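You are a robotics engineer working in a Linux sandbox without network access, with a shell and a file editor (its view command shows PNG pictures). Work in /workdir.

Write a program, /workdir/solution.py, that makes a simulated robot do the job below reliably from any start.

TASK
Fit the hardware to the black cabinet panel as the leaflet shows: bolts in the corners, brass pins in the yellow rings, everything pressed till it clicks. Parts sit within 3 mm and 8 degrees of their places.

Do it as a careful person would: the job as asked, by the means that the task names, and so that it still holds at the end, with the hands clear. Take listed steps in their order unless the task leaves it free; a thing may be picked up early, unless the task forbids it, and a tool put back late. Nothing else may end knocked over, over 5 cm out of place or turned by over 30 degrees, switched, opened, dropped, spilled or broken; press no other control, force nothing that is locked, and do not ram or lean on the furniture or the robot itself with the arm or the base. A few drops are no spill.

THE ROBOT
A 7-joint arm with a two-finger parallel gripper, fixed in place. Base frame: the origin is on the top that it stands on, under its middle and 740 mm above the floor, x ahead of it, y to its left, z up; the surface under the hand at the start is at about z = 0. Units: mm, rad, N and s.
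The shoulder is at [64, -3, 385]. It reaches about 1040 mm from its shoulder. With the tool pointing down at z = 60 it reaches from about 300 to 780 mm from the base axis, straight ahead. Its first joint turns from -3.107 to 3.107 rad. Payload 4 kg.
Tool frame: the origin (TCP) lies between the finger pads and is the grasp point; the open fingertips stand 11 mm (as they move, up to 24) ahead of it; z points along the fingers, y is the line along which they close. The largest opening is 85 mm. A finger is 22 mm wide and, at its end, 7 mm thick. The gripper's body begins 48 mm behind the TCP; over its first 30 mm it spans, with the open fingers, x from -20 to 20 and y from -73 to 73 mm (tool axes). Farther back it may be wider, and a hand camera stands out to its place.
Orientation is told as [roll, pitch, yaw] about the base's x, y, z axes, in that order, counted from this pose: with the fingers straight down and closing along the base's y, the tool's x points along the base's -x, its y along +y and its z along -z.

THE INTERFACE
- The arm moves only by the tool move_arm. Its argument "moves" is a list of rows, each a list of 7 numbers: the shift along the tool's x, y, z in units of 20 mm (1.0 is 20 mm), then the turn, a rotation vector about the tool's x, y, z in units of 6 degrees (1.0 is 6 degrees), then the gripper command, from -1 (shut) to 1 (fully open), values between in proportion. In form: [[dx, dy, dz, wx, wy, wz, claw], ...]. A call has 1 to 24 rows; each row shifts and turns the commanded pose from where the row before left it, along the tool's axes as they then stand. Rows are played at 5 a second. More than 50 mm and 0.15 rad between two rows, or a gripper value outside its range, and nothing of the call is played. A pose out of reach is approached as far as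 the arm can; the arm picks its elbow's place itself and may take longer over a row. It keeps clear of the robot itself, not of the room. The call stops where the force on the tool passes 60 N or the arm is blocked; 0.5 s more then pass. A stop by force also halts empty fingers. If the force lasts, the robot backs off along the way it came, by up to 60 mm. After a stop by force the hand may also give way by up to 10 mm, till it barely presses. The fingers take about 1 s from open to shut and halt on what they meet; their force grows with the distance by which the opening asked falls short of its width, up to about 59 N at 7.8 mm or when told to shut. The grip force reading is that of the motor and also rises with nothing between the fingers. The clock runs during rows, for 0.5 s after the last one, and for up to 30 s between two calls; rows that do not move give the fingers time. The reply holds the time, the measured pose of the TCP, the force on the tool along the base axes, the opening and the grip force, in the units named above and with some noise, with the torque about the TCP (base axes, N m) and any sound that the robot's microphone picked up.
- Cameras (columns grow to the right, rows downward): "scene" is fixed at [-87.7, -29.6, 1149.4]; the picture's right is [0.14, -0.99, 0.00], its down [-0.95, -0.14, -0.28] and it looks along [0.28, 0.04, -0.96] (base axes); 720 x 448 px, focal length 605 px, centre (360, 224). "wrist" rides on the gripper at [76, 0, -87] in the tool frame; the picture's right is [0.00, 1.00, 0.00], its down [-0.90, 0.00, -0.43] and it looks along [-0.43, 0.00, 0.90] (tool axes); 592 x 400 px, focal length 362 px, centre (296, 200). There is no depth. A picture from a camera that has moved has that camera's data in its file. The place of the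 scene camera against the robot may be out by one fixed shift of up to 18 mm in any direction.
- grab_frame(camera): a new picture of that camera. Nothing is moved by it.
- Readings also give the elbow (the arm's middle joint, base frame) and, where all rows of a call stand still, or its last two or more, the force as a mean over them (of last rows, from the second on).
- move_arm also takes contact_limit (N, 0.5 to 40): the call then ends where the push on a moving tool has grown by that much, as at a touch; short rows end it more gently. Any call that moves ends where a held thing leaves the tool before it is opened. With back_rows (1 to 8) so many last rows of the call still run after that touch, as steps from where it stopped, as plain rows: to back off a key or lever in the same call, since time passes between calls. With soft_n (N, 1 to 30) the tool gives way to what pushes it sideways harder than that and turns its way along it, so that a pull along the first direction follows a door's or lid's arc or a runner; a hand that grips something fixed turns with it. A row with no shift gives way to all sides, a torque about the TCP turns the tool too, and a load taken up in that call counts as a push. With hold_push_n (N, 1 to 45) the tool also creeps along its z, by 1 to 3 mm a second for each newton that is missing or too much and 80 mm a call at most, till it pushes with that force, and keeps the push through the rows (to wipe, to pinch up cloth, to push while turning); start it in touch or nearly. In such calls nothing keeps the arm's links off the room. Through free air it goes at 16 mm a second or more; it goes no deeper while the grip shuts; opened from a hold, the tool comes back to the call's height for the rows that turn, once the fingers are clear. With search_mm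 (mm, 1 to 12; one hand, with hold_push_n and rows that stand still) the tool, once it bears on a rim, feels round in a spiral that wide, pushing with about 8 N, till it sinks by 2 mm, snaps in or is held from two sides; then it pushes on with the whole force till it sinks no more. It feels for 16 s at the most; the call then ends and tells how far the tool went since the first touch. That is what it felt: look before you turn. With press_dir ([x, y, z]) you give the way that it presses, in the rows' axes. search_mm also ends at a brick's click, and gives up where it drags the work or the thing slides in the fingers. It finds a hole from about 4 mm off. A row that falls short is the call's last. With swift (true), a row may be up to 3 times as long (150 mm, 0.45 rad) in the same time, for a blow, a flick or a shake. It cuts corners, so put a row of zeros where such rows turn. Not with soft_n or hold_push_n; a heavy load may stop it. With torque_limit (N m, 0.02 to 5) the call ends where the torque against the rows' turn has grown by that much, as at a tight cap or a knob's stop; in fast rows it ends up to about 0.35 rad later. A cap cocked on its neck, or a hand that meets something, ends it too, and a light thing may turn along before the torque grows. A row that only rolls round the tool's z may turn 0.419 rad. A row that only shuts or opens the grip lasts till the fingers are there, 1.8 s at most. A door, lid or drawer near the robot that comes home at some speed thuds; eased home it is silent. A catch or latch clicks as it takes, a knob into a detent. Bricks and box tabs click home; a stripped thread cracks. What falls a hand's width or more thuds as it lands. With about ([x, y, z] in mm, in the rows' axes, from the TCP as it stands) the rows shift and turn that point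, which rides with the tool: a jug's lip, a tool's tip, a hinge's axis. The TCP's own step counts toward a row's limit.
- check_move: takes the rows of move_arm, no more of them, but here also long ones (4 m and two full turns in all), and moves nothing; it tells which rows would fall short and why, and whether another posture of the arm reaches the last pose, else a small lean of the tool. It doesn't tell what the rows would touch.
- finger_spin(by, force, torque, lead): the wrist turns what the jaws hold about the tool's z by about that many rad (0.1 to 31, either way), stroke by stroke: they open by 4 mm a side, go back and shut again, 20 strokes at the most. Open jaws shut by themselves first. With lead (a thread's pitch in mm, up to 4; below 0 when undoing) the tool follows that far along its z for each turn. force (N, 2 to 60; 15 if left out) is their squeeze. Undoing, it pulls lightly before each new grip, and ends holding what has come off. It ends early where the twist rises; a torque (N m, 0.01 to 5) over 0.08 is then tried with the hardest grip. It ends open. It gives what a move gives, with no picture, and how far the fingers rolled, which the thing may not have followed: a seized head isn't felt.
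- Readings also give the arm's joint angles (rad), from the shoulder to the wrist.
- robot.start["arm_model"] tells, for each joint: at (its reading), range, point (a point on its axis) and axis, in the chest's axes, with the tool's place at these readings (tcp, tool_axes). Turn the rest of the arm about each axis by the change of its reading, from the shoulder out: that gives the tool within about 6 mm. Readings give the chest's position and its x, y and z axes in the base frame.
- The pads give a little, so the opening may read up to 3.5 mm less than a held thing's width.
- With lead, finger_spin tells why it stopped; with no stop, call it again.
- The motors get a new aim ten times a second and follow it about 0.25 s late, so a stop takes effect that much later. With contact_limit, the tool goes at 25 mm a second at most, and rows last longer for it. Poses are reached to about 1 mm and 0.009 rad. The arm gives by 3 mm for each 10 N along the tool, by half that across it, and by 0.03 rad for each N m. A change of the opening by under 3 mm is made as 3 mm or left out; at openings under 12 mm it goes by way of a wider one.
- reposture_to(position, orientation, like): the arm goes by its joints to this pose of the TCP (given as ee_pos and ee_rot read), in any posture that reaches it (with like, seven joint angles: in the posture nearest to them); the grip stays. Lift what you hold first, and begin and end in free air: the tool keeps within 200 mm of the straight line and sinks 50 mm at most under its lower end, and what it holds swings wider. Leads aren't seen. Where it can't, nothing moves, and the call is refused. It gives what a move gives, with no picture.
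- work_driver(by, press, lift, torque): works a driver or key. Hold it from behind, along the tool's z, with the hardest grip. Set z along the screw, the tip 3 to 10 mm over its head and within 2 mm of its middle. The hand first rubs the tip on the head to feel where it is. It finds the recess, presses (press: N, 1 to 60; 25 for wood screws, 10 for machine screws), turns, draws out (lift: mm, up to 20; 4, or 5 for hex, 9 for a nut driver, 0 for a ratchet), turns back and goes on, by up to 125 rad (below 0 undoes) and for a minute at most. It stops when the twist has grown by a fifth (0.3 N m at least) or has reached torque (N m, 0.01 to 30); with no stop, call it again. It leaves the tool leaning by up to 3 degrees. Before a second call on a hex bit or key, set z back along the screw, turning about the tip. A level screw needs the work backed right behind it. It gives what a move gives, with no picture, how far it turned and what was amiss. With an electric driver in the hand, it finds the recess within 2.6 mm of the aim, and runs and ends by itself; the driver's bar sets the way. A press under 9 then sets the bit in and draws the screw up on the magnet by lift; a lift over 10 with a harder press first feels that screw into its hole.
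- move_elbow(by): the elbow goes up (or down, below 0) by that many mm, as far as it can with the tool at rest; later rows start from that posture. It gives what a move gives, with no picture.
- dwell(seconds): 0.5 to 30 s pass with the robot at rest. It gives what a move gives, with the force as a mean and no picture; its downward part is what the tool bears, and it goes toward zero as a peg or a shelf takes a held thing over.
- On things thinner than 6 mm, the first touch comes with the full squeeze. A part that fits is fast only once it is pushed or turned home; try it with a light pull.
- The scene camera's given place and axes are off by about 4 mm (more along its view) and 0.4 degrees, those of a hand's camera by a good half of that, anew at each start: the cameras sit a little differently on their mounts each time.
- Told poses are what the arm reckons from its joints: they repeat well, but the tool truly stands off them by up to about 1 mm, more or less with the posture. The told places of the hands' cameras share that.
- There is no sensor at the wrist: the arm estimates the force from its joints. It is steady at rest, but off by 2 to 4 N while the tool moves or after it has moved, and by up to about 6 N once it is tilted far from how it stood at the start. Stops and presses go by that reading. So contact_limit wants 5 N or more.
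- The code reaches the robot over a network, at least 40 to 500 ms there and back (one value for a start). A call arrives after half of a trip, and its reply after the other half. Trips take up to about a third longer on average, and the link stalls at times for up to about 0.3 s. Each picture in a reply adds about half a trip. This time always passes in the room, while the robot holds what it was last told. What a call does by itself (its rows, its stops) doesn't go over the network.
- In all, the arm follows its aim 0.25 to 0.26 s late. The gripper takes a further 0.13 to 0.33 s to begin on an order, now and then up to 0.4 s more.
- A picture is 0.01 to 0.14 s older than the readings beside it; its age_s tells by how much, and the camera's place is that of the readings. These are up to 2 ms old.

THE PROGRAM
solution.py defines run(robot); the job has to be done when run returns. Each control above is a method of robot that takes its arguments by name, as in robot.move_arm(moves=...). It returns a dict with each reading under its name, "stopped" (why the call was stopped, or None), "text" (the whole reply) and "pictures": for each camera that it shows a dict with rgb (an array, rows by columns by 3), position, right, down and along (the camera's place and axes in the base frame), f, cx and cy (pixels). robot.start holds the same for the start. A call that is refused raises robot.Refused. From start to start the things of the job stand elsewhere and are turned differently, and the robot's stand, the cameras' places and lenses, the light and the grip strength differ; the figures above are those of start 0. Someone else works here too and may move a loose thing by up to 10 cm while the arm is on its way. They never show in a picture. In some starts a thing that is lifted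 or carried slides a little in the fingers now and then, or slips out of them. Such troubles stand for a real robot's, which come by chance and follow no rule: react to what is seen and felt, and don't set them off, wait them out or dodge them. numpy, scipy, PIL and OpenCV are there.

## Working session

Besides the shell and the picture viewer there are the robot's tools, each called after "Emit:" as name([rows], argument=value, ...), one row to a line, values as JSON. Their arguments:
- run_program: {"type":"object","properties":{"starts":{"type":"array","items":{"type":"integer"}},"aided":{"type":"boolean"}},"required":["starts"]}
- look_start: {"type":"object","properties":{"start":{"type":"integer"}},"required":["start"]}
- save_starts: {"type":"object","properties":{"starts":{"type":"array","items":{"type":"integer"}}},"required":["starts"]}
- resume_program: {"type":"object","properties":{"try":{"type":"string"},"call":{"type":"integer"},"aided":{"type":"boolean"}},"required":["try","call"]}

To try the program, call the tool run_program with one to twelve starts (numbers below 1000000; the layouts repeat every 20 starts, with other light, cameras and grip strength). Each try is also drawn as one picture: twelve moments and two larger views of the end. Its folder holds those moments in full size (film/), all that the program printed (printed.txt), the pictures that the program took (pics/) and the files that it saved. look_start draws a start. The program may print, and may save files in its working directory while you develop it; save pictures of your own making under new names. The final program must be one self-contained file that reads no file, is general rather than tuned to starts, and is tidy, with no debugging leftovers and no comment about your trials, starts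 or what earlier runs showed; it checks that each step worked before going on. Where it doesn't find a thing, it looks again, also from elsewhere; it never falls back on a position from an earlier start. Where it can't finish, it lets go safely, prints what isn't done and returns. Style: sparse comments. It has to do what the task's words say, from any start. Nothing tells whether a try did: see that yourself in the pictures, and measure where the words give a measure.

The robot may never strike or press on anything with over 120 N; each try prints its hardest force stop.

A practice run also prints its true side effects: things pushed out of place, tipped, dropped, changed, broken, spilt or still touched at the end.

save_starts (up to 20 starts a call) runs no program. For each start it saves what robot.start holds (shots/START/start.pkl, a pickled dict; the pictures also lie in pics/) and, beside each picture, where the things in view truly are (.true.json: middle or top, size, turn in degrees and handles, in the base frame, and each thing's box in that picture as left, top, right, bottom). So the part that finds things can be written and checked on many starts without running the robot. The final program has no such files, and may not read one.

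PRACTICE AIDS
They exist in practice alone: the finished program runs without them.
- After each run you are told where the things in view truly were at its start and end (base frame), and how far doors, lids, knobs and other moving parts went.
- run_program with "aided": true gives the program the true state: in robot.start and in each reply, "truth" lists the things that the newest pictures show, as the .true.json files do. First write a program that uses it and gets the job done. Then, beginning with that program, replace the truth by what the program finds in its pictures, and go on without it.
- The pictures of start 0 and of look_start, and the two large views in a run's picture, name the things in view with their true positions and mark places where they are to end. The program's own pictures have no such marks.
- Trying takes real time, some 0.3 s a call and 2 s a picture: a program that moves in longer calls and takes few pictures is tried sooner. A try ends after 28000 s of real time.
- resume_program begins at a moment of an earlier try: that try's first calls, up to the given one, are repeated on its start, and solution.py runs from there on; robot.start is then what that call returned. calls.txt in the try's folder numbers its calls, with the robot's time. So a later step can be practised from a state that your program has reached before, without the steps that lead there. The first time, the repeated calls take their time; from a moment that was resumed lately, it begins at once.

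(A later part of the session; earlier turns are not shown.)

```bash
cd /workdir; cat src/a_head.py src/b_kin.py src/c_solid.py src/d_view.py
```

```text
"""Fits the cabinet hardware to the panel in the leaflet's order."""
import contextlib
import itertools

import cv2
import numpy as np
from scipy import ndimage
from scipy.optimize import least_squares
from scipy.spatial import ConvexHull, cKDTree
from scipy.spatial.transform import Rotation

DEG = np.pi / 180
EX, EY, EZ = np.eye(3)
DOWN = np.diag([-1.0, 1.0, -1.0])


class Trouble(Exception):
    """A step did not work out."""


# ---------------------------------------------------------------- geometry

def unit(v):
    v = np.asarray(v, float)
    return v / np.linalg.norm(v, axis=-1, keepdims=True)


def turn(w):
    return cv2.Rodrigues(np.asarray(w, float))[0]


def turn_of(R):
    return Rotation.from_matrix(R).as_rotvec()


def wrap(a):
    return (a + np.pi) % (2 * np.pi) - np.pi


def pose(p=(0, 0, 0), R=None):
    T = np.eye(4)
    T[:3, 3] = p
    if R is not None:
        T[:3, :3] = R
    return T


def flat(x, y, z, yaw=0.0):
    return pose((x, y, z), turn(EZ * yaw))


def inv(T):
    return pose(-T[:3, :3].T @ T[:3, 3], T[:3, :3].T)


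def carry(T, points):
    return np.asarray(points, float) @ T[:3, :3].T + T[:3, 3]


def shifted(T, d):
    return pose(T[:3, 3] + d, T[:3, :3])


def nudged(T, step):
    """T shifted by step[:3] and turned about its own origin by step[3:]."""
    return pose(T[:3, 3] + step[:3], turn(step[3:]) @ T[:3, :3])


def apart(A, B):
    return np.linalg.norm(A[:3, 3] - B[:3, 3]), np.linalg.norm(turn_of(A[:3, :3].T @ B[:3, :3]))


def between(A, B, t):
    w = turn_of(A[:3, :3].T @ B[:3, :3])
    return pose(A[:3, 3] * (1 - t) + B[:3, 3] * t, A[:3, :3] @ turn(w * t))


def heading(v):
    return np.arctan2(v[1], v[0])


def tool_axes(yaw, lean=0.0):
    """Fingers down, camera on the side opposite to yaw; a positive lean raises the camera."""
    return turn(EZ * yaw) @ turn(EY * lean) @ DOWN


# ---------------------------------------------------------------- the arm

class Kinematics:
    """Joint angles of the arm with its elbow up, good to a few degrees."""

    def __init__(self, start):
        model = start["arm_model"]
        chest = np.array(start["chest position"], float)
        self.frame = np.eye(4)
        self.at = np.array(model["at"])
        self.points = np.array(model["point"]) + chest
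        self.axes = unit(model["axis"])
        axes = Rotation.from_matrix(np.array(model["tool_axes"]).T).as_matrix()
        self.tool = pose(np.array(model["tcp"]) + chest, axes)
        self.zero, points, self.zero_axes = self.chain(np.zeros(7))
        self.shoulder = np.array([points[0][0], points[0][1], points[1][2]])
        self.upper = points[3][2] - points[1][2]
        self.fore = points[5][2] - points[3][2]
        self.hand = self.zero[2, 3] - points[5][2]
        self.signs = np.sign(self.zero_axes[np.arange(7), [2, 1, 2, 1, 2, 1, 2]])

    def chain(self, q):
        T, points, axes = np.eye(4), [], []
        for point, axis, angle in zip(self.points, self.axes, q - self.at):
            points.append(carry(T, point))
            axes.append(T[:3, :3] @ axis)
            R = turn(axis * angle)
            T = T @ pose(point - R @ point, R)
        return T @ self.tool, np.array(points), np.array(axes)

    def forward(self, q):
        return inv(self.frame) @ self.chain(q)[0]

    def solve(self, T):
        """The joint angles for a tool pose, or None if it is out of reach."""
        T = self.frame @ T
        w = T[:3, 3] - self.hand * T[:3, 2] - self.shoulder
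        c = (w @ w - self.upper ** 2 - self.fore ** 2) / (2 * self.upper * self.fore)
        if not np.cos(2.5) < c < np.cos(0.25) or np.hypot(w[0], w[1]) < 120:
            return None
        elbow = np.arccos(c)
        lift = np.arctan2(np.hypot(w[0], w[1]), w[2]) - np.arctan2(
            self.fore * np.sin(elbow), self.upper + self.fore * c)
        W = (turn(EZ * heading(w)) @ turn(EY * (lift + elbow))).T @ T[:3, :3] @ self.zero[:3, :3].T
        twist, bend = np.arctan2(W[1, 2], W[0, 2]), np.arccos(np.clip(W[2, 2], -1, 1))
        roll = np.arctan2(W[1, 0] - W[0, 1], W[0, 0] + W[1, 1])
        if abs(twist) > (2.1 if bend > 0.35 else np.pi / 2):
            twist, bend = wrap(twist + np.pi), -bend
        twist *= min(1.0, abs(bend) / 0.15)
        return np.array([heading(w), lift, 0, elbow, twist, bend, wrap(roll - twist)]) * self.signs

    def strain(self, T):
        """0 for an easy pose, rising toward the joints' ends, infinite past them."""
        q = self.solve(T)
        if q is None:
            return np.inf
        q = np.abs(q)
        room = np.array([2.9 - q[0], 2.5 - q[3], q[3] - 0.25, 1.97 - q[5], 2.9 - q[6]])
        if room.min() < 0:
            return np.inf
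        return float(np.sum(np.clip(1 - room / [0.3, 0.08, 0.4, 0.25, 0.4], 0, 1) ** 2) + 0.1 * q[4] ** 2)


# ---------------------------------------------------------------- clearance

def block(x0, x1, y0, y1, z0, z1):
    """A box as its frame; the last row holds its half sizes."""
    B = pose(((x0 + x1) / 2, (y0 + y1) / 2, (z0 + z1) / 2))
    B[3, :3] = abs(x1 - x0) / 2, abs(y1 - y0) / 2, abs(z1 - z0) / 2
    return B


def placed(T, boxes):
    boxes = np.array(boxes, float).reshape(-1, 4, 4)
    boxes[:, :3] = T[:3, :3] @ boxes[:, :3]
    boxes[:, :3, 3] += T[:3, 3]
    return boxes


def nearby(boxes, point, reach):
    outside = np.abs(np.einsum("bi,bij->bj", point - boxes[:, :3, 3], boxes[:, :3, :3])) - boxes[:, 3, :3]
    return boxes[np.linalg.norm(np.maximum(outside, 0), axis=1) < reach]


def clearances(A, B, shifts, cap):
    """The least gap between two sets of boxes for each shift of the first; below 0 they overlap."""
    d = B[None, :, :3, 3] - A[:, None, :3, 3]
    outside = np.abs(np.einsum("abi,bij->abj", d, B[:, :3, :3])) - B[None, :, 3, :3]
    rough = np.linalg.norm(np.maximum(outside, 0), axis=2) - np.linalg.norm(A[:, 3, :3], axis=1)[:, None]
    i, j = np.nonzero(rough < cap + np.linalg.norm(shifts, axis=1).max())
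    if not len(i):
        return np.full(len(shifts), float(cap))
    a, b = A[i, :3, :3].transpose(0, 2, 1), B[j, :3, :3].transpose(0, 2, 1)
    axes = np.concatenate([a, b, np.cross(a[:, :, None], b[:, None]).reshape(-1, 9, 3)], axis=1)
    length = np.linalg.norm(axes, axis=2, keepdims=True)
    axes = np.where(length > 0.05, axes / np.maximum(length, 0.05), a[:, :1])
    sizes = np.abs(axes @ A[i, :3, :3]) @ A[i, 3, :3, None] + np.abs(axes @ B[j, :3, :3]) @ B[j, 3, :3, None]
    gaps = np.abs(axes @ d[i, j, :, None] - axes @ shifts.T) - sizes
    return np.minimum(gaps.max(axis=1).min(axis=0), cap)


def clearance(A, B, cap=30.0):
    return float(clearances(A, B, np.zeros((1, 3)), cap)[0])


CAMERA = pose((75.6, 0, -87.45), turn(EY * -25.47 * DEG) @ turn(EZ * 90 * DEG))


def tip_reach(gap):
    return float(np.interp(gap, [0, 8, 18, 28, 42, 60, 85], [24.0, 24.3, 24.3, 23.6, 22.0, 18.7, 11.0]))


def finger_boxes(gap):
    tip, y = tip_reach(gap), gap / 2
    return np.array([block(-w, w, s * y, s * (y + t), tip - back, tip - front) for s in (1, -1)
                     for w, t, front, back in ((11, 7, 0, 19), (9, 12.5, 5, 19), (12, 14, 19, 38))])


def body_boxes(gap):
    tip, y = tip_reach(gap), gap / 2
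    return np.array([block(-19, 19, s * max(y - 10, 0), s * (y + 30), -48, tip - 38) for s in (1, -1)] + [
        block(-20, 20, -73, 73, -78, -48), block(-38, 38, -50, 50, -145, -78), block(-47, 47, -47, 47, -355, -145),
        block(20, 70, -15, 15, -140, -95), block(40, 90, -46, 46, -200, -140),
        placed(CAMERA, block(-22, 22, -22, 22, -26, 2))[0]])


ROBOT_STAND = np.array([block(-90, 127, -134, 224, 68, 102), block(-90, 90, -90, 90, 0, 70),
                        block(-122, 122, -45, 45, 0, 70), block(-45, 45, -122, 122, 0, 70),
                        block(5, 115, -55, 55, 100, 440), block(-85, 5, 125, 215, 100, 1200)])


# ---------------------------------------------------------------- pictures

CORNERS = np.array(list(itertools.product((-1.0, 1.0), repeat=3)))


def corners_of(boxes):
    return (CORNERS * boxes[:, None, 3, :3]) @ boxes[:, :3, :3].transpose(0, 2, 1) + boxes[:, None, :3, 3]


def sample(image, uv):
    """Bilinear values of an image at any array of pixel places."""
    uv = np.asarray(uv, np.float32)
    rows = uv.reshape(-1, uv.shape[-2], 2)
    parts = [cv2.remap(image, rows[i:i + 30000], None, cv2.INTER_LINEAR, borderMode=cv2.BORDER_REPLICATE)
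             for i in range(0, len(rows), 30000)]
    return np.concatenate(parts).reshape(uv.shape[:-1] + image.shape[2:])


class View:
    """A wrist picture with the camera's pose and the pixels that the fingers leave free."""

    def __init__(self, picture, gap):
        self.rgb = np.asarray(picture["rgb"], np.float32)
        axes = np.array([picture["right"], picture["down"], picture["along"]], float).T
        self.told = pose(picture["position"], Rotation.from_matrix(axes).as_matrix())
        self.f = float(picture["f"])
        self.centre = np.array([picture["cx"], picture["cy"]]) - 0.5
        self.gap = gap
        self.soft = cv2.GaussianBlur(self.rgb, (0, 0), 0.6)
        light = self.soft.mean(axis=2)
        red, green, blue = cv2.split(cv2.GaussianBlur(self.rgb, (0, 0), 0.8))
        tones = np.dstack([light, 1.5 * (red - green), 1.5 * (green - blue)])
        dx, dy = (cv2.Scharr(tones, -1, *order) / 32 for order in ((1, 0), (0, 1)))
        tensor = np.dstack([(dx * dx).sum(axis=2), (dx * dy).sum(axis=2), (dy * dy).sum(axis=2)])
        grain = np.sqrt(np.percentile(tensor[::3, ::3, 0] + tensor[::3, ::3, 2], 40))
        self.tensor = tensor / (2.0 * grain + 0.025 * cv2.GaussianBlur(light, (0, 0), 3))[..., None] ** 2
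        self.settle(np.eye(4), np.eye(4))

    def settle(self, frame, mount):
        """Takes the camera's pose into the given frame, corrected for how it sits on its mount."""
        self.C = CAMERA @ mount
        free = np.full(self.rgb.shape[:2], 255, np.uint8)
        tip, y = tip_reach(self.gap), self.gap / 2 + 0.7
        links = [block(-w, w, s * y, s * (y + thick), tip - back, tip - front) for s in (1, -1)
                 for w, thick, front, back in ((11, 7.5, 2, 42), (8, 15, 5, 42), (15, 31, 42, 70))]
        for box in corners_of(np.array(links)):
            self.paint(free, box, 0)
        free = cv2.erode(free, np.ones((7, 7) if self.gap > 70 else (3, 1), np.uint8))
        self.free = np.pad(free[3:-3, 3:-3], 3) > 0
        self.C = inv(frame) @ self.told @ mount
        self.furniture = None
        return self

    def ignore(self, boxes):
        """Leaves out the pixels that show these boxes."""
        free = self.free.astype(np.uint8)
        for box in corners_of(boxes):
            ahead = (box - self.eye) @ self.C[:3, 2] - 10
            cuts = [(box[i] * ahead[j] - box[j] * ahead[i]) / (ahead[j] - ahead[i])
                    for i in range(8) for j in range(8) if ahead[i] > 0 > ahead[j]]
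            if ahead.max() > 0:
                self.paint(free, np.array([*box[ahead > 0], *cuts]), 0)
        self.free = free > 0
        return self

    @property
    def eye(self):
        return self.C[:3, 3]

    def project(self, points):
        p = (np.asarray(points, float) - self.C[:3, 3]) @ self.C[:3, :3]
        return p[..., :2] * (self.f / np.maximum(p[..., 2:], 5.0)) + self.centre

    def on_level(self, uv, z):
        """Where the rays through these pixels meet the level z."""
        d = (np.asarray(uv, float) - self.centre) / self.f @ self.C[:3, :2].T + self.C[:3, 2]
        return self.eye + d * ((z - self.eye[2]) / np.minimum(d[..., 2:], -1e-3))

    def shows(self, uv):
        u, v = np.moveaxis(np.clip(np.round(uv), 0, np.array(self.free.shape[::-1]) - 1).astype(int), -1, 0)
        return self.free[v, u]

    def sees(self, points):
        return self.shows(self.project(points))

    def paint(self, image, points, value):
        uv = np.clip(self.project(points), -5000, 5000)
        cv2.fillConvexPoly(image, cv2.convexHull(np.round(uv * 8).astype(np.int32)), value, shift=3)
```

```bash
cd /workdir; cat src/e_panel.py src/f_shape.py src/g_kinds.py
```

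```text
# ---------------------------------------------------------------- the panel
# From here on places are in the panel's frame: its middle, x to the right, y toward the groove.

TABLE, BOARD, RACK, PANEL = 0.0, 15.0, 27.0, 33.0
HOLES = np.array([(x, y, 2.5) for y in (-93, 66) for x in (-64, -32, 0, 32, 64)]
                 + [(x, -93, 4) for x in (-138, -106, 106, 138)]
                 + [(x, y, 4) for x in (-189, 189) for y in (-92, -40, 20, 72)]
                 + [(x, 98, 2.5) for x in (-118, -102, 47, 63)] + [(135, 50, 5), (135, 82, 5)], float)
HOLE_TOPS = np.column_stack([HOLES[:, :2], np.full(len(HOLES), PANEL)])


def hole_spots(view):
    """Places on the panel's level where a small warm spot lies on a dark ground."""
    rgb = view.rgb
    scale = view.f / (view.eye[2] - PANEL)
    warm = cv2.GaussianBlur(rgb[..., 0] - rgb[..., 2], (0, 0), 2.8 * scale)
    size = int(13 * scale) * 2 + 1
    ground = cv2.medianBlur(rgb.astype(np.uint8), size).astype(np.float32)
    rise = warm - (ground[..., 0] - ground[..., 2])
    dull = (np.abs(ground[..., 0] - ground[..., 2]) < 0.2 * ground[..., 1] + 4) & (ground[..., 1] < 170)
    peak = (rise == cv2.dilate(rise, np.ones((size // 2, size // 2)))) & dull & view.free & (rise > 3)
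    v, u = np.nonzero(peak)
    keep = np.argsort(-rise[v, u])[:70]
    return view.on_level(np.column_stack([u, v])[keep], PANEL)[:, :2] if len(keep) else np.zeros((0, 2))


def match_panel(view):
    """The panel's frame from the pattern of its holes, or None."""
    spots, holes = hole_spots(view) @ (1, 1j), HOLES[:, :2] @ (1, 1j)
    if len(spots) < 12:
        return None
    i, j = np.triu_indices(len(spots), 1)
    seen, known = spots[j] - spots[i], holes[None] - holes[:, None]
    k, a, b = np.nonzero((np.abs(np.abs(seen)[:, None, None] - np.abs(known)) < 3) & (np.abs(known) > 120))
    if not len(k):
        return None
    spin = seen[k] / known[a, b]
    spin /= np.abs(spin)
    origin = (spots[i[k]] + spots[j[k]] - spin * (holes[a] + holes[b])) / 2
    guess = origin[:, None] + spin[:, None] * holes
    miss, nearest = cKDTree(np.column_stack([spots.real, spots.imag])).query(
        np.stack([guess.real, guess.imag], -1), distance_upper_bound=5)
    score = np.clip(1 - (miss / 5) ** 2, 0, 1).sum(axis=1)
    best = np.argmax(score)
    hit = np.isfinite(miss[best])
    rivals = score[np.abs(guess - guess[best]).max(axis=1) > 20]
    if hit.sum() < 14 or score[best] < rivals.max(initial=0) + 3:
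        return None
    p, q = holes[hit], spots[nearest[best, hit]]
    yaw = np.angle(np.sum((q - q.mean()) * np.conj(p - p.mean())))
    origin = q.mean() - np.exp(1j * yaw) * p.mean()
    return flat(origin.real, origin.imag, 0, yaw)


def find_holes(view, reach):
    """Indices and pixel places of the open holes whose light rims show within reach of their places."""
    angles = np.arange(24) * np.pi / 12
    ring = np.column_stack([np.cos(angles), np.sin(angles), 0 * angles])
    grid = np.arange(-reach, reach + 0.01, 0.5)
    shifts = np.array([(x, y, 0) for x in grid for y in grid])
    light = view.soft[..., 0]
    found, places = [], []
    for k, (top, radius) in enumerate(zip(HOLE_TOPS, HOLES[:, 2])):
        ray = view.eye - top
        pixel = np.linalg.norm(ray) / view.f
        if ray[2] < 0.45 * np.linalg.norm(ray) or not view.sees(top + ring * (radius + 3)).all():
            continue
        rim, outer, inner = (sample(light, view.project(top + shifts[:, None] + ring * r))
                             for r in (radius + 0.8, radius + 2.2 + pixel, radius * 0.35))
        fit = np.clip(rim - outer, -30, 30).mean(axis=1) + 0.3 * np.clip(rim - inner, -60, 60).mean(axis=1)
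        if fit.max() < 12 or inner[np.argmax(fit)].mean() > 1.1 * outer[np.argmax(fit)].mean():
            continue
        middle = top + shifts[np.argmax(fit)]
        radii = radius + 1.3 + np.linspace(-1, 1, 21) * (0.6 + 1.2 * pixel)
        fall = -np.diff(sample(light, view.project(middle + ring[:, None] * radii[:, None])), axis=1)
        strength = fall.max(axis=1)
        weight = np.clip(fall - 0.5 * strength[:, None], 0, None)
        edge = weight @ (radii[1:] + radii[:-1]) / 2 / (weight.sum(axis=1) + 1e-6)
        A = np.column_stack([ring[:, :2], np.ones(24)])
        w = np.clip(strength / max(np.median(strength), 1e-3), 0, 1)
        for _ in range(3):
            x = np.linalg.lstsq(A * w[:, None], edge * w, rcond=None)[0]
            off = np.abs(A @ x - edge)
            w = w / np.sqrt(1 + (off / (0.5 * pixel)) ** 2)
        if np.percentile(off, 75) < 0.1 + 0.3 * pixel and abs(x[2] - radius - 1.3) < 0.5 + 0.6 * pixel:
            found.append(k)
            places.append(view.project(middle + (x[0], x[1], 0)))
    return np.array(found, int), np.reshape(places, (-1, 2))


def ringed_holes(views):
    """In each row of shelf holes, the one with a bright ring round it."""
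    angles = np.arange(16) * np.pi / 8
    circles = np.array([9, 13])[:, None, None] * np.column_stack([np.cos(angles), np.sin(angles), 0 * angles])

    def glow(top):
        rings = [sample(view.soft[..., 0], view.project(top + circles))[:, view.sees(top + circles[1])] for view in views]
        ring, outside = np.hstack(rings + [np.zeros((2, 1))])
        return np.median(ring - outside)

    return [pose(max(row, key=glow)) for row in HOLE_TOPS[:10].reshape(2, 5, 3)]


def calibrate(views, frame):
    """The panel's frame and the camera's seat on its mount that fit the holes in all views."""
    mount = np.eye(4)
    for reach in (7, 2):
        sights = [(view, *find_holes(view.settle(frame, mount), reach)) for view in views]
        sights = [s for s in sights if len(s[1]) >= 4]

        def unpack(x):
            return flat(x[0], x[1], x[2], x[3] / 200) @ frame, pose(x[4:7], turn(x[7:10] / 200))

        def misses(x):
            P, M = unpack(x)
            out = [x[2:3] / 0.5, x[4:7] / 8, x[7:10] / 2.5, x[10:] / 0.4]
            for (view, found, places), slack in zip(sights, x[10:].reshape(-1, 6)):
                view.C = nudged(inv(P) @ view.told @ M, slack * (1, 1, 1, 1e-3, 1e-3, 1e-3))
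                out.append((view.project(HOLE_TOPS[found]) - places).ravel() / 0.3)
            return np.concatenate(out)

        if len(sights) < 3:
            raise Trouble("too few holes are seen")
        frame, mount = unpack(least_squares(misses, np.zeros(10 + 6 * len(sights)), loss="soft_l1", max_nfev=20).x)
    return frame, mount


# ---------------------------------------------------------------- shapes

def slab(x0, x1, y0, y1, z0, z1, bevel=0.0):
    """The corners of a box whose top edges may be bevelled."""
    levels = [(z0, 0), (z1 - bevel, 0), (z1, bevel)] if bevel else [(z0, 0), (z1, 0)]
    return np.array([(x, y, z) for z, b in levels for x in (x0 + b, x1 - b) for y in (y0 + b, y1 - b)], float)


def turned(x, y, *profile, sides=16):
    """The corners of an upright round body, from pairs of height and radius."""
    angles = (np.arange(sides) + 0.5) * 2 * np.pi / sides
    return np.array([(x + r * np.cos(a), y + r * np.sin(a), z) for z, r in profile for a in angles])


def prism(outline, z0, z1):
    return np.array([(x, y, z) for z in (z0, z1) for x, y in outline], float)


def box_planes(boxes):
    normals = np.concatenate([boxes[:, :3, :3], -boxes[:, :3, :3]], axis=2).transpose(0, 2, 1)
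    offsets = -np.einsum("bfi,bi->bf", normals, boxes[:, :3, 3]) - np.tile(boxes[:, 3, :3], 2)
    return np.dstack([normals, offsets]).reshape(-1, 4), np.arange(len(boxes)) * 6


def hidden(points, eye, planes, starts, slack=0.15):
    """Whether the lines from the points to the eye pass through one of some convex bodies."""
    if not len(planes) or not len(points):
        return np.zeros(len(points), bool)
    a = planes[:, :3] @ points.T + planes[:, 3:] + slack
    b = (planes[:, :3] @ eye + planes[:, 3] + slack)[:, None] - a
    t = -a / np.where(np.abs(b) < 1e-9, 1e-9, b)
    enter = np.maximum.reduceat(np.where(b < -1e-9, t, 0), starts)
    leave = np.minimum.reduceat(np.where(b < -1e-9, 1, t), starts)
    return (np.maximum(enter, 0) < np.minimum(leave, 1)).any(axis=0)


class Shape:
    """A body of convex pieces, with flat marks on it, as points along its edges and on its faces."""

    def __init__(self, pieces, marks=(), spacing=1.6):
        self.pieces = list(pieces)
        self.corners = np.concatenate(self.pieces)
        self.middle = (self.corners.min(axis=0) + self.corners.max(axis=0)) / 2
        self.radius = np.linalg.norm(self.corners - self.middle, axis=1).max()
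        self.boxes = np.array([block(*np.column_stack([p.min(axis=0), p.max(axis=0)]).ravel()) for p in self.pieces])
        planes, edges, skin, first = [], [], [], 0
        for points in self.pieces:
            hull = ConvexHull(points)
            planes.append(np.unique(hull.equations.round(5), axis=0))
            for f, (corners, neighbours) in enumerate(zip(hull.simplices, hull.neighbors)):
                n, (a, b, c) = hull.equations[f, :3], points[corners]
                skin += [((u * a + v * b + (1 - u - v) * c), n, np.linalg.norm(np.cross(b - a, c - a)))
                         for u, v in ((0.2, 0.2), (0.6, 0.2), (0.2, 0.6))]
                for k, g in enumerate(neighbours):
                    if g > f and n @ hull.equations[g, :3] < 0.9999:
                        edges.append((*(first + np.delete(corners, k)), n, hull.equations[g, :3], False))
            first += len(points)
        for outline, normal in marks:
            n = len(outline)
            edges += [(first + k, first + (k + 1) % n, np.array(normal), np.array(normal), True) for k in range(n)]
            first += n
        self.planes, self.starts = np.concatenate(planes), np.cumsum([0] + [len(p) for p in planes[:-1]])
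        self.skin, self.skin_normals, self.skin_areas = (np.array(column) for column in zip(*skin))
        nodes = np.concatenate([self.corners] + [outline for outline, _ in marks])
        i, j, one, other, drawn = (np.array(column) for column in zip(*edges))
        length = np.linalg.norm(nodes[j] - nodes[i], axis=1)
        count = np.ceil(length / spacing).astype(int)
        e = np.repeat(np.arange(len(i)), count)
        t = np.concatenate([(np.arange(n) + 0.5) / n for n in count])[:, None]
        self.points, self.runs = nodes[i[e]] * (1 - t) + nodes[j[e]] * t, (nodes[j] - nodes[i])[e] / count[e, None]
        self.one, self.other = one[e], other[e]
        bend = np.sum(self.one * self.other, axis=1)
        self.crease = np.where(drawn[e], 0.7, np.where(bend < 0.3, 0.8, np.where(bend < 0.85, 0.3, 0.0)))
        self.links = i[e], j[e], t

    def showing(self, eye):
        """The indices and weights of the edge points that show toward an eye in the shape's own frame."""
        ray = eye - self.points
        a, b = np.sum(self.one * ray, axis=1) > 0, np.sum(self.other * ray, axis=1) > 0
        weight = np.where(a != b, 1.0, self.crease * a)
        k = np.nonzero(weight)[0]
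        k = k[~hidden(self.points[k], eye, self.planes, self.starts)]
        return k, weight[k]

    def edges(self, T, view, screens=None):
        """The edge points that a view shows: index, place, pixel, normal in the picture and weight."""
        k, weight = self.showing(carry(inv(T), view.eye))
        p = carry(T, self.points[k])
        if screens is not None:
            keep = ~hidden(p, view.eye, *screens, slack=0.7)
            k, p, weight = k[keep], p[keep], weight[keep]
        uv = view.project(p)
        run = view.project(p + self.runs[k] @ T[:3, :3].T) - uv
        length = np.linalg.norm(run, axis=1) + 1e-9
        keep = view.shows(uv)
        normal = run[:, ::-1] * (-1, 1) / length[:, None]
        return k[keep], p[keep], uv[keep], normal[keep], (weight * length)[keep]


def edge_peaks(view, uv, normal, offsets):
    """How clearly an edge crosses each normal at each offset, from 0 to 1."""
    J = sample(view.tensor, uv[:, None] + normal[:, None] * offsets[:, None])
    nx, ny = normal.T[..., None]
    across = J[..., 0] * nx ** 2 + 2 * J[..., 1] * nx * ny + J[..., 2] * ny ** 2
    strength = np.sqrt(np.maximum(2 * across - J[..., 0] - J[..., 2], 0))
    top = ndimage.maximum_filter1d(strength, 5, axis=1) + 1e-6
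    return (strength / top) ** 4 * top ** 2 / (top ** 2 + 1)


def stiffness(shifts, turns, axes=np.eye(3)):
    """How firmly a guess is trusted, from its spread along and about three axes."""
    S = np.zeros((6, 6))
    S[:3, :3] = axes / np.square(np.ones(3) * shifts) @ axes.T
    S[3:, 3:] = axes / np.square(np.ones(3) * turns) @ axes.T
    return S


def fit(shape, guess, views, trust, boxes=(), reach=3.0):
    """The pose near the guess at which the shape's edges lie on those in the views."""
    screens = box_planes(boxes) if len(boxes) else None
    pivot = pose(shape.middle)
    start = T = guess @ pivot
    scales = [view.f / np.linalg.norm(view.eye - T[:3, 3]) for view in views]
    spread = max(reach * np.mean(scales) / 2, 0.8)
    while True:
        offsets = np.arange(-np.ceil(5 * spread + 3), np.ceil(5 * spread + 3) + 1) / 2
        rows = []
        for view in views:
            _, p, uv, normal, weight = shape.edges(T @ inv(pivot), view, screens)
            if len(p):
                depth = (p - view.eye) @ view.C[:3, 2]
                g = np.column_stack([normal * view.f, -np.sum(normal * (uv - view.centre), axis=1)])
                g = g @ view.C[:3, :3].T / depth[:, None]
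                rows.append((np.hstack([g, np.cross(p - T[:3, 3], g)]), edge_peaks(view, uv, normal, offsets), weight))
        if not rows:
            return guess
        J, peaks, weight = (np.concatenate(column) for column in zip(*rows))
        strayed = np.concatenate([T[:3, 3] - start[:3, 3], turn_of(T[:3, :3] @ start[:3, :3].T)])
        step = np.zeros(6)
        for _ in range(6):
            pull = peaks * np.exp(-0.5 * ((offsets - (J @ step)[:, None]) / spread) ** 2)
            mass = pull.sum(axis=1) + 1e-9
            w = weight * mass / (mass + 0.6) / (8 * spread ** 2)
            step = np.linalg.solve((J.T * w) @ J + trust, (J.T * w) @ (pull @ offsets / mass) - trust @ strayed)
        T = nudged(T, step)
        if spread <= 0.8:
            return T @ inv(pivot)
        spread = max(spread * 0.6, 0.8)


# ---------------------------------------------------------------- the kit
# A part's own frame lies at the level of the panel's top when the part is fitted.

def peg(x, y, radius, depth):
    return turned(x, y, (-depth, radius - 1), (1 - depth, radius), (0, radius))


def disc(x, y, z, radius, sides=12):
    return turned(x, y, (z, radius), sides=sides), EZ


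def window(x0, x1, y, z):
    return np.array([(x0, -y, z), (x1, -y, z), (x1, y, z), (x0, y, z)]), EZ


def mirrored(outline):
    return [(x, s * y) for x, y in outline for s in (1, -1)]


SHAPES = {
    "dowel": Shape([turned(0, 0, (-12, 2.8), (-10.8, 3.9), (16.8, 3.9), (18, 2.8))]),
    "bolt": Shape([peg(0, 0, 3.9, 10), turned(0, 0, (0, 4.9), (1.6, 4.9)), turned(0, 0, (1.6, 3.9), (25.7, 3.9)),
                   turned(0, 0, (25.7, 1.8), (29.3, 1.8)),
                   turned(0, 0, (29.3, 2.3), (30.6, 3.7), (33.6, 3.7), (34.6, 2.7))]),
    "pin": Shape([peg(0, 0, 2.3, 9), turned(0, 0, (0, 4.9), (1.3, 4.9)), turned(0, 0, (1.3, 3.9), (13, 3.9), (14, 2.9))]),
    "clip": Shape([slab(-14, 14, -7, 7, 0, 16.2), peg(-8, 0, 2.3, 9), peg(8, 0, 2.3, 9)],
                  [window(2.2, 9.7, 4.3, 16.2), window(-9.7, -2.2, 4.3, 16.2)]),
    "plate": Shape([prism([(s * x, y) for x, y in mirrored([(20, 9), (22, 8.6), (23.7, 7.5), (24.8, 5.9), (25.2, 4)])
                           for s in (1, -1)], 0, 3.8),
                    slab(-6, 6, -20, 20, 0, 10.5, 1.5), peg(-16, 0, 3.8, 10), peg(16, 0, 3.8, 10)],
                   [disc(-16, 0, 4.3, 3.6), disc(16, 0, 4.3, 3.6)]),
    "hinge": Shape([slab(-9, 9, -23.4, 25.8, 4, 18), slab(-5, 5, -13, 13, 18, 22, 1.3),
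                    np.array([(x, y, z) for x in (-8.5, 8.5)
                              for y, z in ((-23.4, 18), (-38.2, 16.6), (-53.6, 11.5), (-53.6, 6), (-23.4, 4.2))]),
                    turned(0, -66.8, (-2.5, 17.5), (9.3, 17.5), sides=24), slab(-6, 6, -66.7, -53.6, 8, 11)]
                   + [prism([(s * x, y - 70.8) for x, y in mirrored([(16, 8.5), (26.2, 7.5), (28.7, 6.2), (29.7, 3.5)])],
                            8, 9.5) for s in (1, -1)],
                   [disc(0, -66.8, 9.3, 15.8, 24), disc(-24, -70.8, 9.5, 2), disc(24, -70.8, 9.5, 2), disc(0, 20, 18, 2.8)]),
    "hinge cover": Shape([slab(-8.7, 8.7, -16.8, 16.8, 18, 26.8, 0.4)]),
    "hanger": Shape([slab(-18, 18, -26, 26, 0, 18.5, 2), peg(0, -16, 4.8, 10), peg(0, 16, 4.8, 10),
                     slab(-6, 6, 26, 66.2, 6, 8.5), slab(-16, 6, 66.2, 68.8, 3, 13)]),
    "hanger cover": Shape([slab(-20.8, 20.8, -28.8, 28.8, 1, 21, 0.3)],
                          [(np.array([(-9.2, 28.8, 1), (9.2, 28.8, 1), (9.2, 28.8, 14.5), (-9.2, 28.8, 14.5)]), EY)]),
}


def tilted(axis, *angles):
    return [turn(axis * a * DEG) for a in angles]


class Kind:
    """A sort of part: its colour, the ways it can lie, its homes on the board and its places on the panel."""

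    def __init__(self, name, colour, twin, lies, homes, places):
        self.name, self.colour, self.twin = name, colour, twin
        self.shape = SHAPES[name]
        self.lies = lies
        self.homes = [flat(*home) for home in homes]
        self.places = [flat(x, y, PANEL) for x, y in places]
        self.round = name in ("dowel", "bolt", "pin")
        self.all_lies = [turn(EX * tilt * DEG) @ turn(EZ * spin) for tilt in range(0, 181, 12 if self.round else 22)
                         for spin in np.linspace(0, np.pi if twin else 2 * np.pi, endpoint=False, num=1 if self.round
                                                 else int((8 if twin else 16) * np.sin(tilt * DEG) + 1))]

    def stands(self, T, seats, height=11.0):
        """Whether a part at T stands on one of the seats, or up to a height over it."""
        upright = abs(T[2, 2]) if self.round and self.twin else T[2, 2]
        offs = [carry(T, self.shape.middle) - carry(seat, self.shape.middle) for seat in seats]
        return upright > 0.96 and any(np.hypot(*off[:2]) < 3.5 and -3 < off[2] < height for off in offs)

    def resting(self, lie, x, y, level, yaw):
        """The pose of the part as it lies on a level with its middle over a point."""
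        R = turn(EZ * yaw) @ lie
        middle = R @ self.shape.middle
        return pose((x - middle[0], y - middle[1], level - (self.shape.corners @ R[2]).min()), R)


PALE, WOOD, BRASS, TEAL = range(4)
ROW = (-395, -350, -305, -260)
KINDS = [
    Kind("dowel", WOOD, True, tilted(EX, 90), [(x, -145, RACK) for x in ROW],
         [(-189, -40), (-189, 20), (189, -40), (189, 20)]),
    Kind("bolt", PALE, False, tilted(EX, 92), [(x, -85, RACK) for x in ROW],
         [(-189, -92), (-189, 72), (189, -92), (189, 72)]),
    Kind("pin", BRASS, False, tilted(EX, 94.5), [(-400, -20, RACK), (-362, -20, RACK)], []),
    Kind("clip", PALE, True, tilted(EX, 90, 0, 180) + tilted(EY, 90), [(-315, -20, RACK), (-258, -20, RACK)],
         [(-110, 98), (55, 98)]),
    Kind("plate", PALE, True, tilted(EX, 0, 31, 90) + tilted(EY, 47),
         [(280, -145, RACK), (380, -145, RACK)], [(-122, -93), (122, -93)]),
    Kind("hinge", PALE, False, tilted(EX, -4.5, 172) + tilted(EY, 77, -77), [(280, -0.5, 18.7), (380, -0.5, 18.7)],
         [(-122, -93), (122, -93)]),
    Kind("hinge cover", TEAL, True, tilted(EY, 0, 90), [(280, 93, 9.5), (380, 93, 9.5)], [(-122, -93), (122, -93)]),
    Kind("hanger", PALE, False, tilted(EY, 0, 35, -35, 90, -90, 180), [(-380, 60, RACK)], [(135, 66)]),
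    Kind("hanger cover", PALE, False, tilted(EY, 0), [(-280, 75, 14.5)], [(135, 66)]),
]
PIN = KINDS[2]

FLOORS = np.array([block(-1200, 1200, -900, 900, -60, TABLE), block(-440, 440, -190, 140, 0, BOARD),
                   block(-200, 200, -130, 130, 0, PANEL)])
RACKS = np.array([block(-412, -243, -157, -133, 0, RACK), block(-412, -243, -97, -73, 0, RACK),
                  block(-417, -239, -32, -8, 0, RACK), block(-392, -368, 34, 86, 0, RACK),
                  block(-297, -263, 50, 100, 0, 32)]
                 + [block(x - a, x + a, y - b, y + b, 0, z) for x in (280, 380) for y, a, b, z in (
                     (-145, 24, 9, RACK), (0, 8, 23, 22.5), (0, 5, 19, 28), (93, 8, 15, 27.5), (93, 4, 12, 31))]
                 + [block(s * x0, s * x1, t * y0, t * y1, 0, 30) for s in (1, -1) for t in (1, -1)
                    for x0, x1, y0, y1 in ((200, 208, 102, 138), (172, 208, 130, 138), (0, 25, 130, 138), (200, 208, 0, 26))])
FURNITURE = np.concatenate([FLOORS, RACKS])
FIXED = Shape([*corners_of(FURNITURE[1:])], [(slab(-200, 200, 109, 114, PANEL, PANEL)[[0, 1, 3, 2]], EZ)], 2.5)
WALL = np.array([block(-900, -630, -900, 900, 0, 1500)])


def ground(points, boxes=FURNITURE):
    """The height of the furniture under the points."""
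    over = (np.abs(points[..., None, :2] - boxes[:, :2, 3]) < boxes[:, 3, :2]).all(axis=-1)
    return (over * (boxes[:, 2, 3] + boxes[:, 3, 2])).max(axis=-1)


class Part:
    def __init__(self, kind, T, score=0.0):
        self.kind, self.T, self.score = kind, T, score
        self.fitted = False

    @property
    def middle(self):
        return carry(self.T, self.kind.shape.middle)

    @property
    def boxes(self):
        return placed(self.T, self.kind.shape.boxes)
```

```bash
cd /workdir; cat src/h_arm.py src/j_bench.py
```

```text
# ---------------------------------------------------------------- moving

def steps(A, B, step=45.0):
    d, a = apart(A, B)
    n = int(max(1, np.ceil(d / step), np.ceil(a / 0.14)))
    return [between(A, B, (i + 1) / n) for i in range(n)]


def hand_boxes(gap):
    return np.concatenate([finger_boxes(gap), body_boxes(gap)])


def lowest(T, boxes):
    return corners_of(placed(T, boxes))[..., 2].min()


class Arm:
    """The robot's controls, with poses in the working frame."""

    def __init__(self, robot):
        self.robot = robot
        self.kin = Kinematics(robot.start)
        self.frame, self.mount = np.eye(4), np.eye(4)
        self.opening, self.holding = 85.0, None
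        self.clicks = 0
        self.read(robot.start)
        self.aim = self.T

    def adopt(self, frame, mount):
        change = inv(frame) @ self.frame
        self.T, self.aim = change @ self.T, change @ self.aim
        self.frame = self.kin.frame = frame
        self.mount = mount

    def read(self, reply):
        self.reply = reply
        R = Rotation.from_euler("xyz", reply["ee_rot"]).as_matrix() @ DOWN
        self.T = inv(self.frame) @ pose(reply["ee_pos"], R)
        self.q = np.array(reply["joint angles"])
        self.gap = reply["finger_gap"]
        self.force = np.array(reply.get("mean force", reply["force"])) @ self.frame[:3, :3]
        heard = " ".join(line for line in reply.get("text", "").split("\n") if line.startswith("heard"))
        self.clicks += "snap" in heard or "click" in heard
        return reply

    def play(self, poses, **options):
        """Runs through the poses; false if the arm stopped short."""
        rows, at = [], self.aim
        for T in poses:
            D = inv(at) @ T
            rows.append([float(v) for v in (*D[:3, 3] / 20, *turn_of(D[:3, :3]) / (6 * DEG), self.opening / 42.5 - 1)])
            at = T
        for i in range(0, len(rows), 24):
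            try:
                reply = self.read(self.robot.move_arm(moves=rows[i:i + 24], **options))
            except self.robot.Refused as refusal:
                raise Trouble(f"a move was refused: {refusal}")
            stopped = reply["stopped"] or "out of reach" in reply["text"]
            self.aim = self.T if stopped else poses[min(i + 23, len(poses) - 1)]
            self.check_grip()
            if stopped:
                return False
        return True

    def check_grip(self):
        if self.holding and not self.holding - 4.5 < self.gap < self.holding + 3:
            self.holding = self.gap if self.gap > 2.5 else None
            raise Trouble("the part has shifted in the fingers" if self.holding else "the part has slipped out")

    def line(self, T, step=45.0, **options):
        return self.play(steps(self.aim, T, step), **options)

    def glide(self, T, **options):
        """Moves on to a pose, making up for how far the arm now stands off its aim."""
        return self.line(T @ inv(self.T) @ self.aim, **options)

    def grip(self, opening):
        self.opening = float(opening)
        self.play([self.aim])

    def take(self, width):
        """Shuts the fingers on a thing of this width; false, and open again, if they find none."""
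        opening = self.opening
        self.grip(0)
        if width - 4.5 < self.gap < width + 3:
            self.holding = width
        else:
            self.grip(opening)
        return self.holding is not None

    def release(self):
        self.holding = None
        self.grip(min(max(self.gap + 7, 13), 85))

    def reposture(self, T):
        """Goes by the joints to a pose in free air, with the elbow up."""
        B, q = self.frame @ T, self.kin.solve(T)
        angles = Rotation.from_matrix(B[:3, :3] @ DOWN).as_euler("xyz")
        try:
            reply = self.read(self.robot.reposture_to(position=B[:3, 3].tolist(), orientation=angles.tolist(),
                                                      like=(self.q if q is None else q).tolist()))
        except self.robot.Refused:
            return
        self.aim = self.T if reply["stopped"] else T
        self.check_grip()

    def in_posture(self):
        """Whether the joints stand about as they are reckoned to."""
        q = self.kin.solve(self.aim)
        if q is None or abs(self.q[2]) > 0.4 or abs(self.q[6]) > 2.98:
            return False
        roll = (self.q - q)[[4, 6]] @ self.kin.signs[[4, 6]]
        return abs(self.q[4] - q[4]) < 1.5 and abs(roll) < 1.5

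    def swing(self, A, B):
        """Poses from A to B on a straight line in joint space."""
        qa, qb = self.kin.solve(A), self.kin.solve(B)
        Da, Db = inv(self.kin.forward(qa)) @ A, inv(self.kin.forward(qb)) @ B
        n = int(np.abs(qb - qa).sum() / 0.05) + 2
        fine = [self.kin.forward(qa + (qb - qa) * t) @ between(Da, Db, t) for t in np.linspace(0, 1, n)]
        path = [A]
        for T, after in zip(fine[1:-1], fine[2:]):
            d, a = apart(path[-1], after)
            if d > 45 or a > 0.14:
                path += steps(path[-1], T)
        return path[1:] + steps(path[-1], B)

    def raised(self, T, boxes, height):
        """An easy pose over T at which the boxes clear a height."""
        lift = EZ * max(0.0, height - lowest(T, boxes))
        outward = unit((T[:3, 3] - inv(self.frame)[:3, 3]) * (1, 1, 0))
        options = [shifted(T, lift + outward * out) for out in (0, 40, -40, 80, 120)]
        return min(options, key=lambda V: self.kin.strain(V) + np.linalg.norm(V[:2, 3] - T[:2, 3]) / 60)

    def route(self, goal, obstacles, boxes):
        def room(T):
            return clearance(placed(T, boxes), obstacles)

        best, widest = None, -np.inf
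        ends = min(room(self.aim), room(goal), 12.0)
        for height in (0, 90, 140, 200, 290, 380):
            A, B = (self.raised(T, boxes, height) if height else T for T in (self.aim, goal))
            if self.kin.solve(A) is None or self.kin.solve(B) is None:
                continue
            up, across, down = steps(self.aim, A), self.swing(A, B), steps(B, goal)
            wanted = min(20, ends + 0.15 * apart(A, B)[0] + 20 * apart(A, B)[1])
            spare = min([room(T) - wanted + 1 for T in across] + [room(T) - ends + 1 for T in up + down])
            if spare > widest:
                best, widest = (up if height else []) + across + (down if height else []), spare
            if spare >= 0:
                break
        if widest < -min(14, ends + 2):
            raise Trouble("there is no free way")
        return best

    def travel(self, goal, obstacles, load=()):
        """Takes the hand, with the boxes of its load, to a pose by a free way."""
        boxes = np.concatenate([hand_boxes(max(self.gap, self.opening)), np.reshape(load, (-1, 4, 4))])
        sorted_out = False
        for _ in range(4):
            if self.kin.solve(self.aim) is None:
                self.line(self.raised(self.aim, boxes, lowest(self.aim, boxes) + 20))
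            arrived = self.play(self.route(goal, obstacles, boxes))
            d, a = apart(self.T, goal)
            if arrived and d < 2.5 and a < 0.025 and (sorted_out or self.in_posture()):
                return
            self.aim = self.T
            if not self.in_posture():
                self.line(self.raised(self.T, boxes, 130))
                self.reposture(self.aim)
                sorted_out = True
        raise Trouble("the arm did not arrive")

    def look(self):
        picture = self.robot.grab_frame(camera="wrist")["pictures"]["wrist"]
        return View(picture, self.gap).settle(self.frame, self.mount)

    def viewpoint(self, target, distance, toward, obstacles, spread=(0, 12, 24), yaws=24):
        """An easy tool pose whose camera faces the target from about the direction toward, or None."""
        options = []
        across = unit(np.cross(toward, (0.6, 0.8, 0.01)))
        for off in spread:
            for around in np.arange(8 if off else 1) * np.pi / 4:
                z = -turn(turn(toward * around) @ across * off * DEG) @ toward
                for yaw in (np.arange(yaws) * 2 * np.pi / yaws if np.isscalar(yaws) else yaws):
                    y = np.array([np.cos(yaw), np.sin(yaw), 0])
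                    x = unit(np.cross(y, z))
                    T = pose(target - z * distance, np.column_stack([x, np.cross(z, x), z])) @ inv(CAMERA)
                    strain = self.kin.strain(T)
                    if np.isfinite(strain) and T[2, 2] < -0.2:
                        options.append((off / 10 + 2 * strain + 0.3 * np.abs(self.kin.solve(T) - self.q).max(), T))
        for _, T in sorted(options, key=lambda option: option[0]):
            if clearance(placed(T, hand_boxes(self.opening)), obstacles) > 20:
                return T
        return None


# ---------------------------------------------------------------- the workplace

LEAFLET_LEAN = 27 * DEG
SURVEY = [(450, 110), (300, 110), (100, 110), (-100, 110), (-300, 120), (-440, 120), (-440, -20), (-300, -20),
          (-440, -160), (-300, -160), (-100, -150), (100, -150), (300, -160), (450, -160), (450, -20), (300, -20),
          (100, -20), (-100, -20)]
WIDE_SURVEY = [(x, y) for n, y in enumerate((190, 60, -70, -200, -310))
               for x in range(-490, 531, 145)[::(-1) ** n] if abs(x) > 220 or -250 < y < 150]


def find_leaflet(views):
    """The room that the standing leaflet takes, from its light border; all of the back if it is not seen."""
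    rim = [(s, 0, 0, 1) for s in range(-200, 201, 40)] + [
        (side * 210, t, -side, 0) for side in (1, -1) for t in range(10, 130, 20)]
    rim = np.array(rim, float)
    up = np.array([0, np.sin(LEAFLET_LEAN), np.cos(LEAFLET_LEAN)])
    pairs = np.array([np.outer(rim[:, 0] + d * rim[:, 2], EX) + np.outer(rim[:, 1] + d * rim[:, 3], up) for d in (4, -7)])
    feet = np.array([(x, y, 0) for x in range(-180, 181, 4) for y in range(148, 240, 3)], float)
    best = (0.35, None)
    for yaw in np.arange(-6, 7, 2) * DEG:
        points = feet[:, None, None] + pairs @ turn(EZ * yaw).T
        total, count = np.zeros((2, len(feet), len(rim)))
        for view in views:
            uv = view.project(points)
            light, shown = sample(view.soft[..., 2], uv), view.shows(uv).all(axis=1)
            total += shown * ramp((light[:, 0] + 10) / (light[:, 1] + 10), 1.2, 2)
            count += shown
        score = (total / (count + 0.3)).mean(axis=1)
        if score.max() > best[0]:
            best = score.max(), flat(*feet[np.argmax(score)], yaw)
    foot, half = (flat(0, 155, 0), 340) if best[1] is None else (best[1], 214)
    return placed(foot @ pose(R=turn(EX * -LEAFLET_LEAN)), block(-half, half, -4, 90, 0, 302))


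class Bench:
    """What is known about the things around the robot, and the looking that keeps it true."""

    def __init__(self, arm):
        self.arm = arm
        self.parts, self.last_seen = [], None
        self.find_panel()

    def find_panel(self):
        arm = self.arm
        self.fixed = np.concatenate([ROBOT_STAND, [block(-2000, 2000, -2000, 2000, -50, 280)]])
        arm.line(shifted(arm.aim, EZ * max(0, 380 - arm.aim[2, 3])))
        for x, y in ((330, 0), (330, -170), (330, 170), (220, -300), (220, 300), (460, 0)):
            overview = self.look_at(np.array([x, y, PANEL]), 520, EZ)
            frame = overview and match_panel(overview)
            if frame is not None:
                break
        else:
            raise Trouble("the panel was not found")
        views = [overview]
        self.adopt(frame, np.eye(4), views)
        for x, yaw in ((-70, 90), (-60, 0), (0, 270), (60, 180), (70, 90)):
            views.append(self.look_at(np.array([x, 0, PANEL]), 280, EZ, yaws=(yaw + np.arange(-45, 46, 15)) * DEG))
        views = [view for view in views if view]
        self.adopt(*calibrate(views, frame), views)
        self.cast = colour_cast(views)
        PIN.places = ringed_holes(views)

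    def adopt(self, frame, mount, views):
        self.arm.adopt(frame, mount)
        self.tall = np.concatenate([find_leaflet([view.settle(frame, mount) for view in views]),
                                    placed(inv(frame), ROBOT_STAND)])
        self.fixed = np.concatenate([FURNITURE, WALL, self.tall])

    def others(self, but=None):
        return np.concatenate([np.zeros((0, 4, 4))] + [part.boxes for part in self.parts if part is not but])

    def obstacles(self, but=None):
        return np.concatenate([self.fixed, self.others(but)])

    def loose(self, kind):
        return [part for part in self.parts if part.kind is kind and not part.fitted]

    def look_at(self, target, distance, toward, **options):
        """A view of a point from about a given direction, or None if the arm can't get there."""
        obstacles = self.obstacles()
        T = self.arm.viewpoint(target, distance, toward, obstacles, **options)
        if T is None:
            return None
        try:
            self.arm.travel(T, obstacles)
        except Trouble:
            return None
        return self.arm.look()

    def survey(self, spots, height=260):
        self.arm.opening = 85.0
        views = [self.look_at(np.array([x, y, BOARD]), height, EZ, spread=(0, 12, 24, 34)) for x, y in spots]
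        return [view.ignore(self.tall) for view in views if view]

    def close_views(self, point, distance=175, count=2):
        """Views of a point from different sides."""
        self.arm.opening = 85.0
        views, first = [], heading(self.arm.T[:3, 0])
        for azimuth in first + np.array([0, 120, -120, 60, -60, 180]) * DEG:
            toward = turn(EZ * azimuth) @ turn(EY * 27 * DEG) @ EZ
            if len(views) < count and all(unit(view.eye - point) @ toward < 0.93 for view in views):
                view = self.look_at(point, distance, toward, spread=(0, 12, 22))
                if view and not hidden(point[None], view.eye, *box_planes(self.tall))[0]:
                    views.append(view.ignore(self.tall))
        return views

    def locate(self, part):
        """Measures from close by how a loose part lies; if it is not there, it is struck off."""
        kind = part.kind
        for _ in range(3):
            middle = part.middle
            views = self.close_views(middle, 150 + kind.shape.radius)
            self.strike_off(part)
            if not views:
                break
            best = examine(kind, part.T, views, self.cast)
            if best.score < 0.6:
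                best = polish(best, views, self.cast)
            rivals = [] if overlap(best, self.parts) else [best]
            if not rivals or best.score < SURE:
                rivals += discover(views, self.cast, middle[:2] - 55, middle[:2] + 55, {kind: 1}, self.parts)
            best = max(rivals, key=lambda rival: rival.score, default=None)
            if best is None or best.score < CLOSE_ENOUGH:
                break
            part.T, part.score = best.T, best.score
            self.parts.append(part)
            if np.linalg.norm(part.middle - middle) < 25:
                break
        self.last_seen = None if part in self.parts else middle
        return part in self.parts

    def stands_at(self, part, place, views):
        """Whether the views show the part on its place or part way into it."""
        if not views:
            return False
        kind, screens = part.kind, nearby(self.obstacles(part), place[:3, 3], 100)
        upright = place @ flat(0, 0, 1, heading((inv(place) @ part.T)[:, 0]))
        fits = [fit(kind.shape, guess, views, stiffness((0.8, 0.8, 2), 0.05), screens, 2.5)
                for guess in (part.T, upright, shifted(upright, EZ * 4))]
        T = max(fits, key=lambda T: support(kind.shape, T, views, screens))
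        score = support(kind.shape, T, views, screens) * np.sqrt(colour_match(kind, T, views, self.cast, screens))
        log('stands',kind.name,'%.2f'%score,T[:3,3]-place[:3,3],'tilt %.1f'%(np.arccos(T[2,2])/DEG),'truth',truth_off(views[0],kind,place),views[0].name)
        keep(views[0],[(kind.shape,T)],carry(T,kind.shape.middle))
        if score < CLOSE_ENOUGH or not kind.stands(T, [place], 10):
            return False
        part.T, part.score = T, score
        return True

    def strike_off(self, part):
        """Forgets where a part is, but for a point to begin the search at."""
        self.parts.remove(part)
        self.last_seen = part.middle

    def missing(self):
        counts = {kind: len(kind.homes) - sum(part.kind is kind for part in self.parts) for kind in KINDS}
        return {kind: count for kind, count in counts.items() if count > 0}

    def search(self, spots, height, refuted):
        """Looks for the missing parts from over the spots, and at the doubtful finds from close by."""
        views = self.survey(spots, height)
        low, high = np.min(spots, axis=0) - 120, np.max(spots, axis=0) + 120
        for _ in range(3):
            found = discover(views, self.cast, low, high, self.missing(), self.parts, refuted) if views else []
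            self.parts += found
            log('found',[(p.kind.name,np.round(p.middle).astype(int).tolist(),round(p.score,2)) for p in found if len(found)<6 or p.score<0.45])
            wrong = [part for part in found
                     if part.score < 0.52 and not part.kind.stands(part.T, part.kind.homes, 3) and not self.locate(part)]
            if not wrong:
                break
            refuted = refuted + wrong

    def find_missing(self, doubted=()):
        """Looks around where a part was last seen, then all over, then all over from elsewhere."""
        plans = [(SURVEY, 260, list(doubted)), (WIDE_SURVEY, 230, [])]
        if self.last_seen is not None:
            x, y = np.clip(self.last_seen[:2], (-430, -170), (440, 110))
            plans.insert(0, ([(x + dx, y + dy) for dx, dy in ((-60, -50), (60, -50), (60, 50), (-60, 50))], 250, []))
        for plan in plans:
            if self.missing():
                self.search(*plan)
        log('missing',[k.name for k in self.missing()])
        self.last_seen = None

    def start_afresh(self, doubted):
        """Forgets all loose parts and finds them anew, at first leaving the doubted ones aside."""
        self.parts, self.last_seen = [part for part in self.parts if part.fitted], None
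        self.find_missing(doubted)
```

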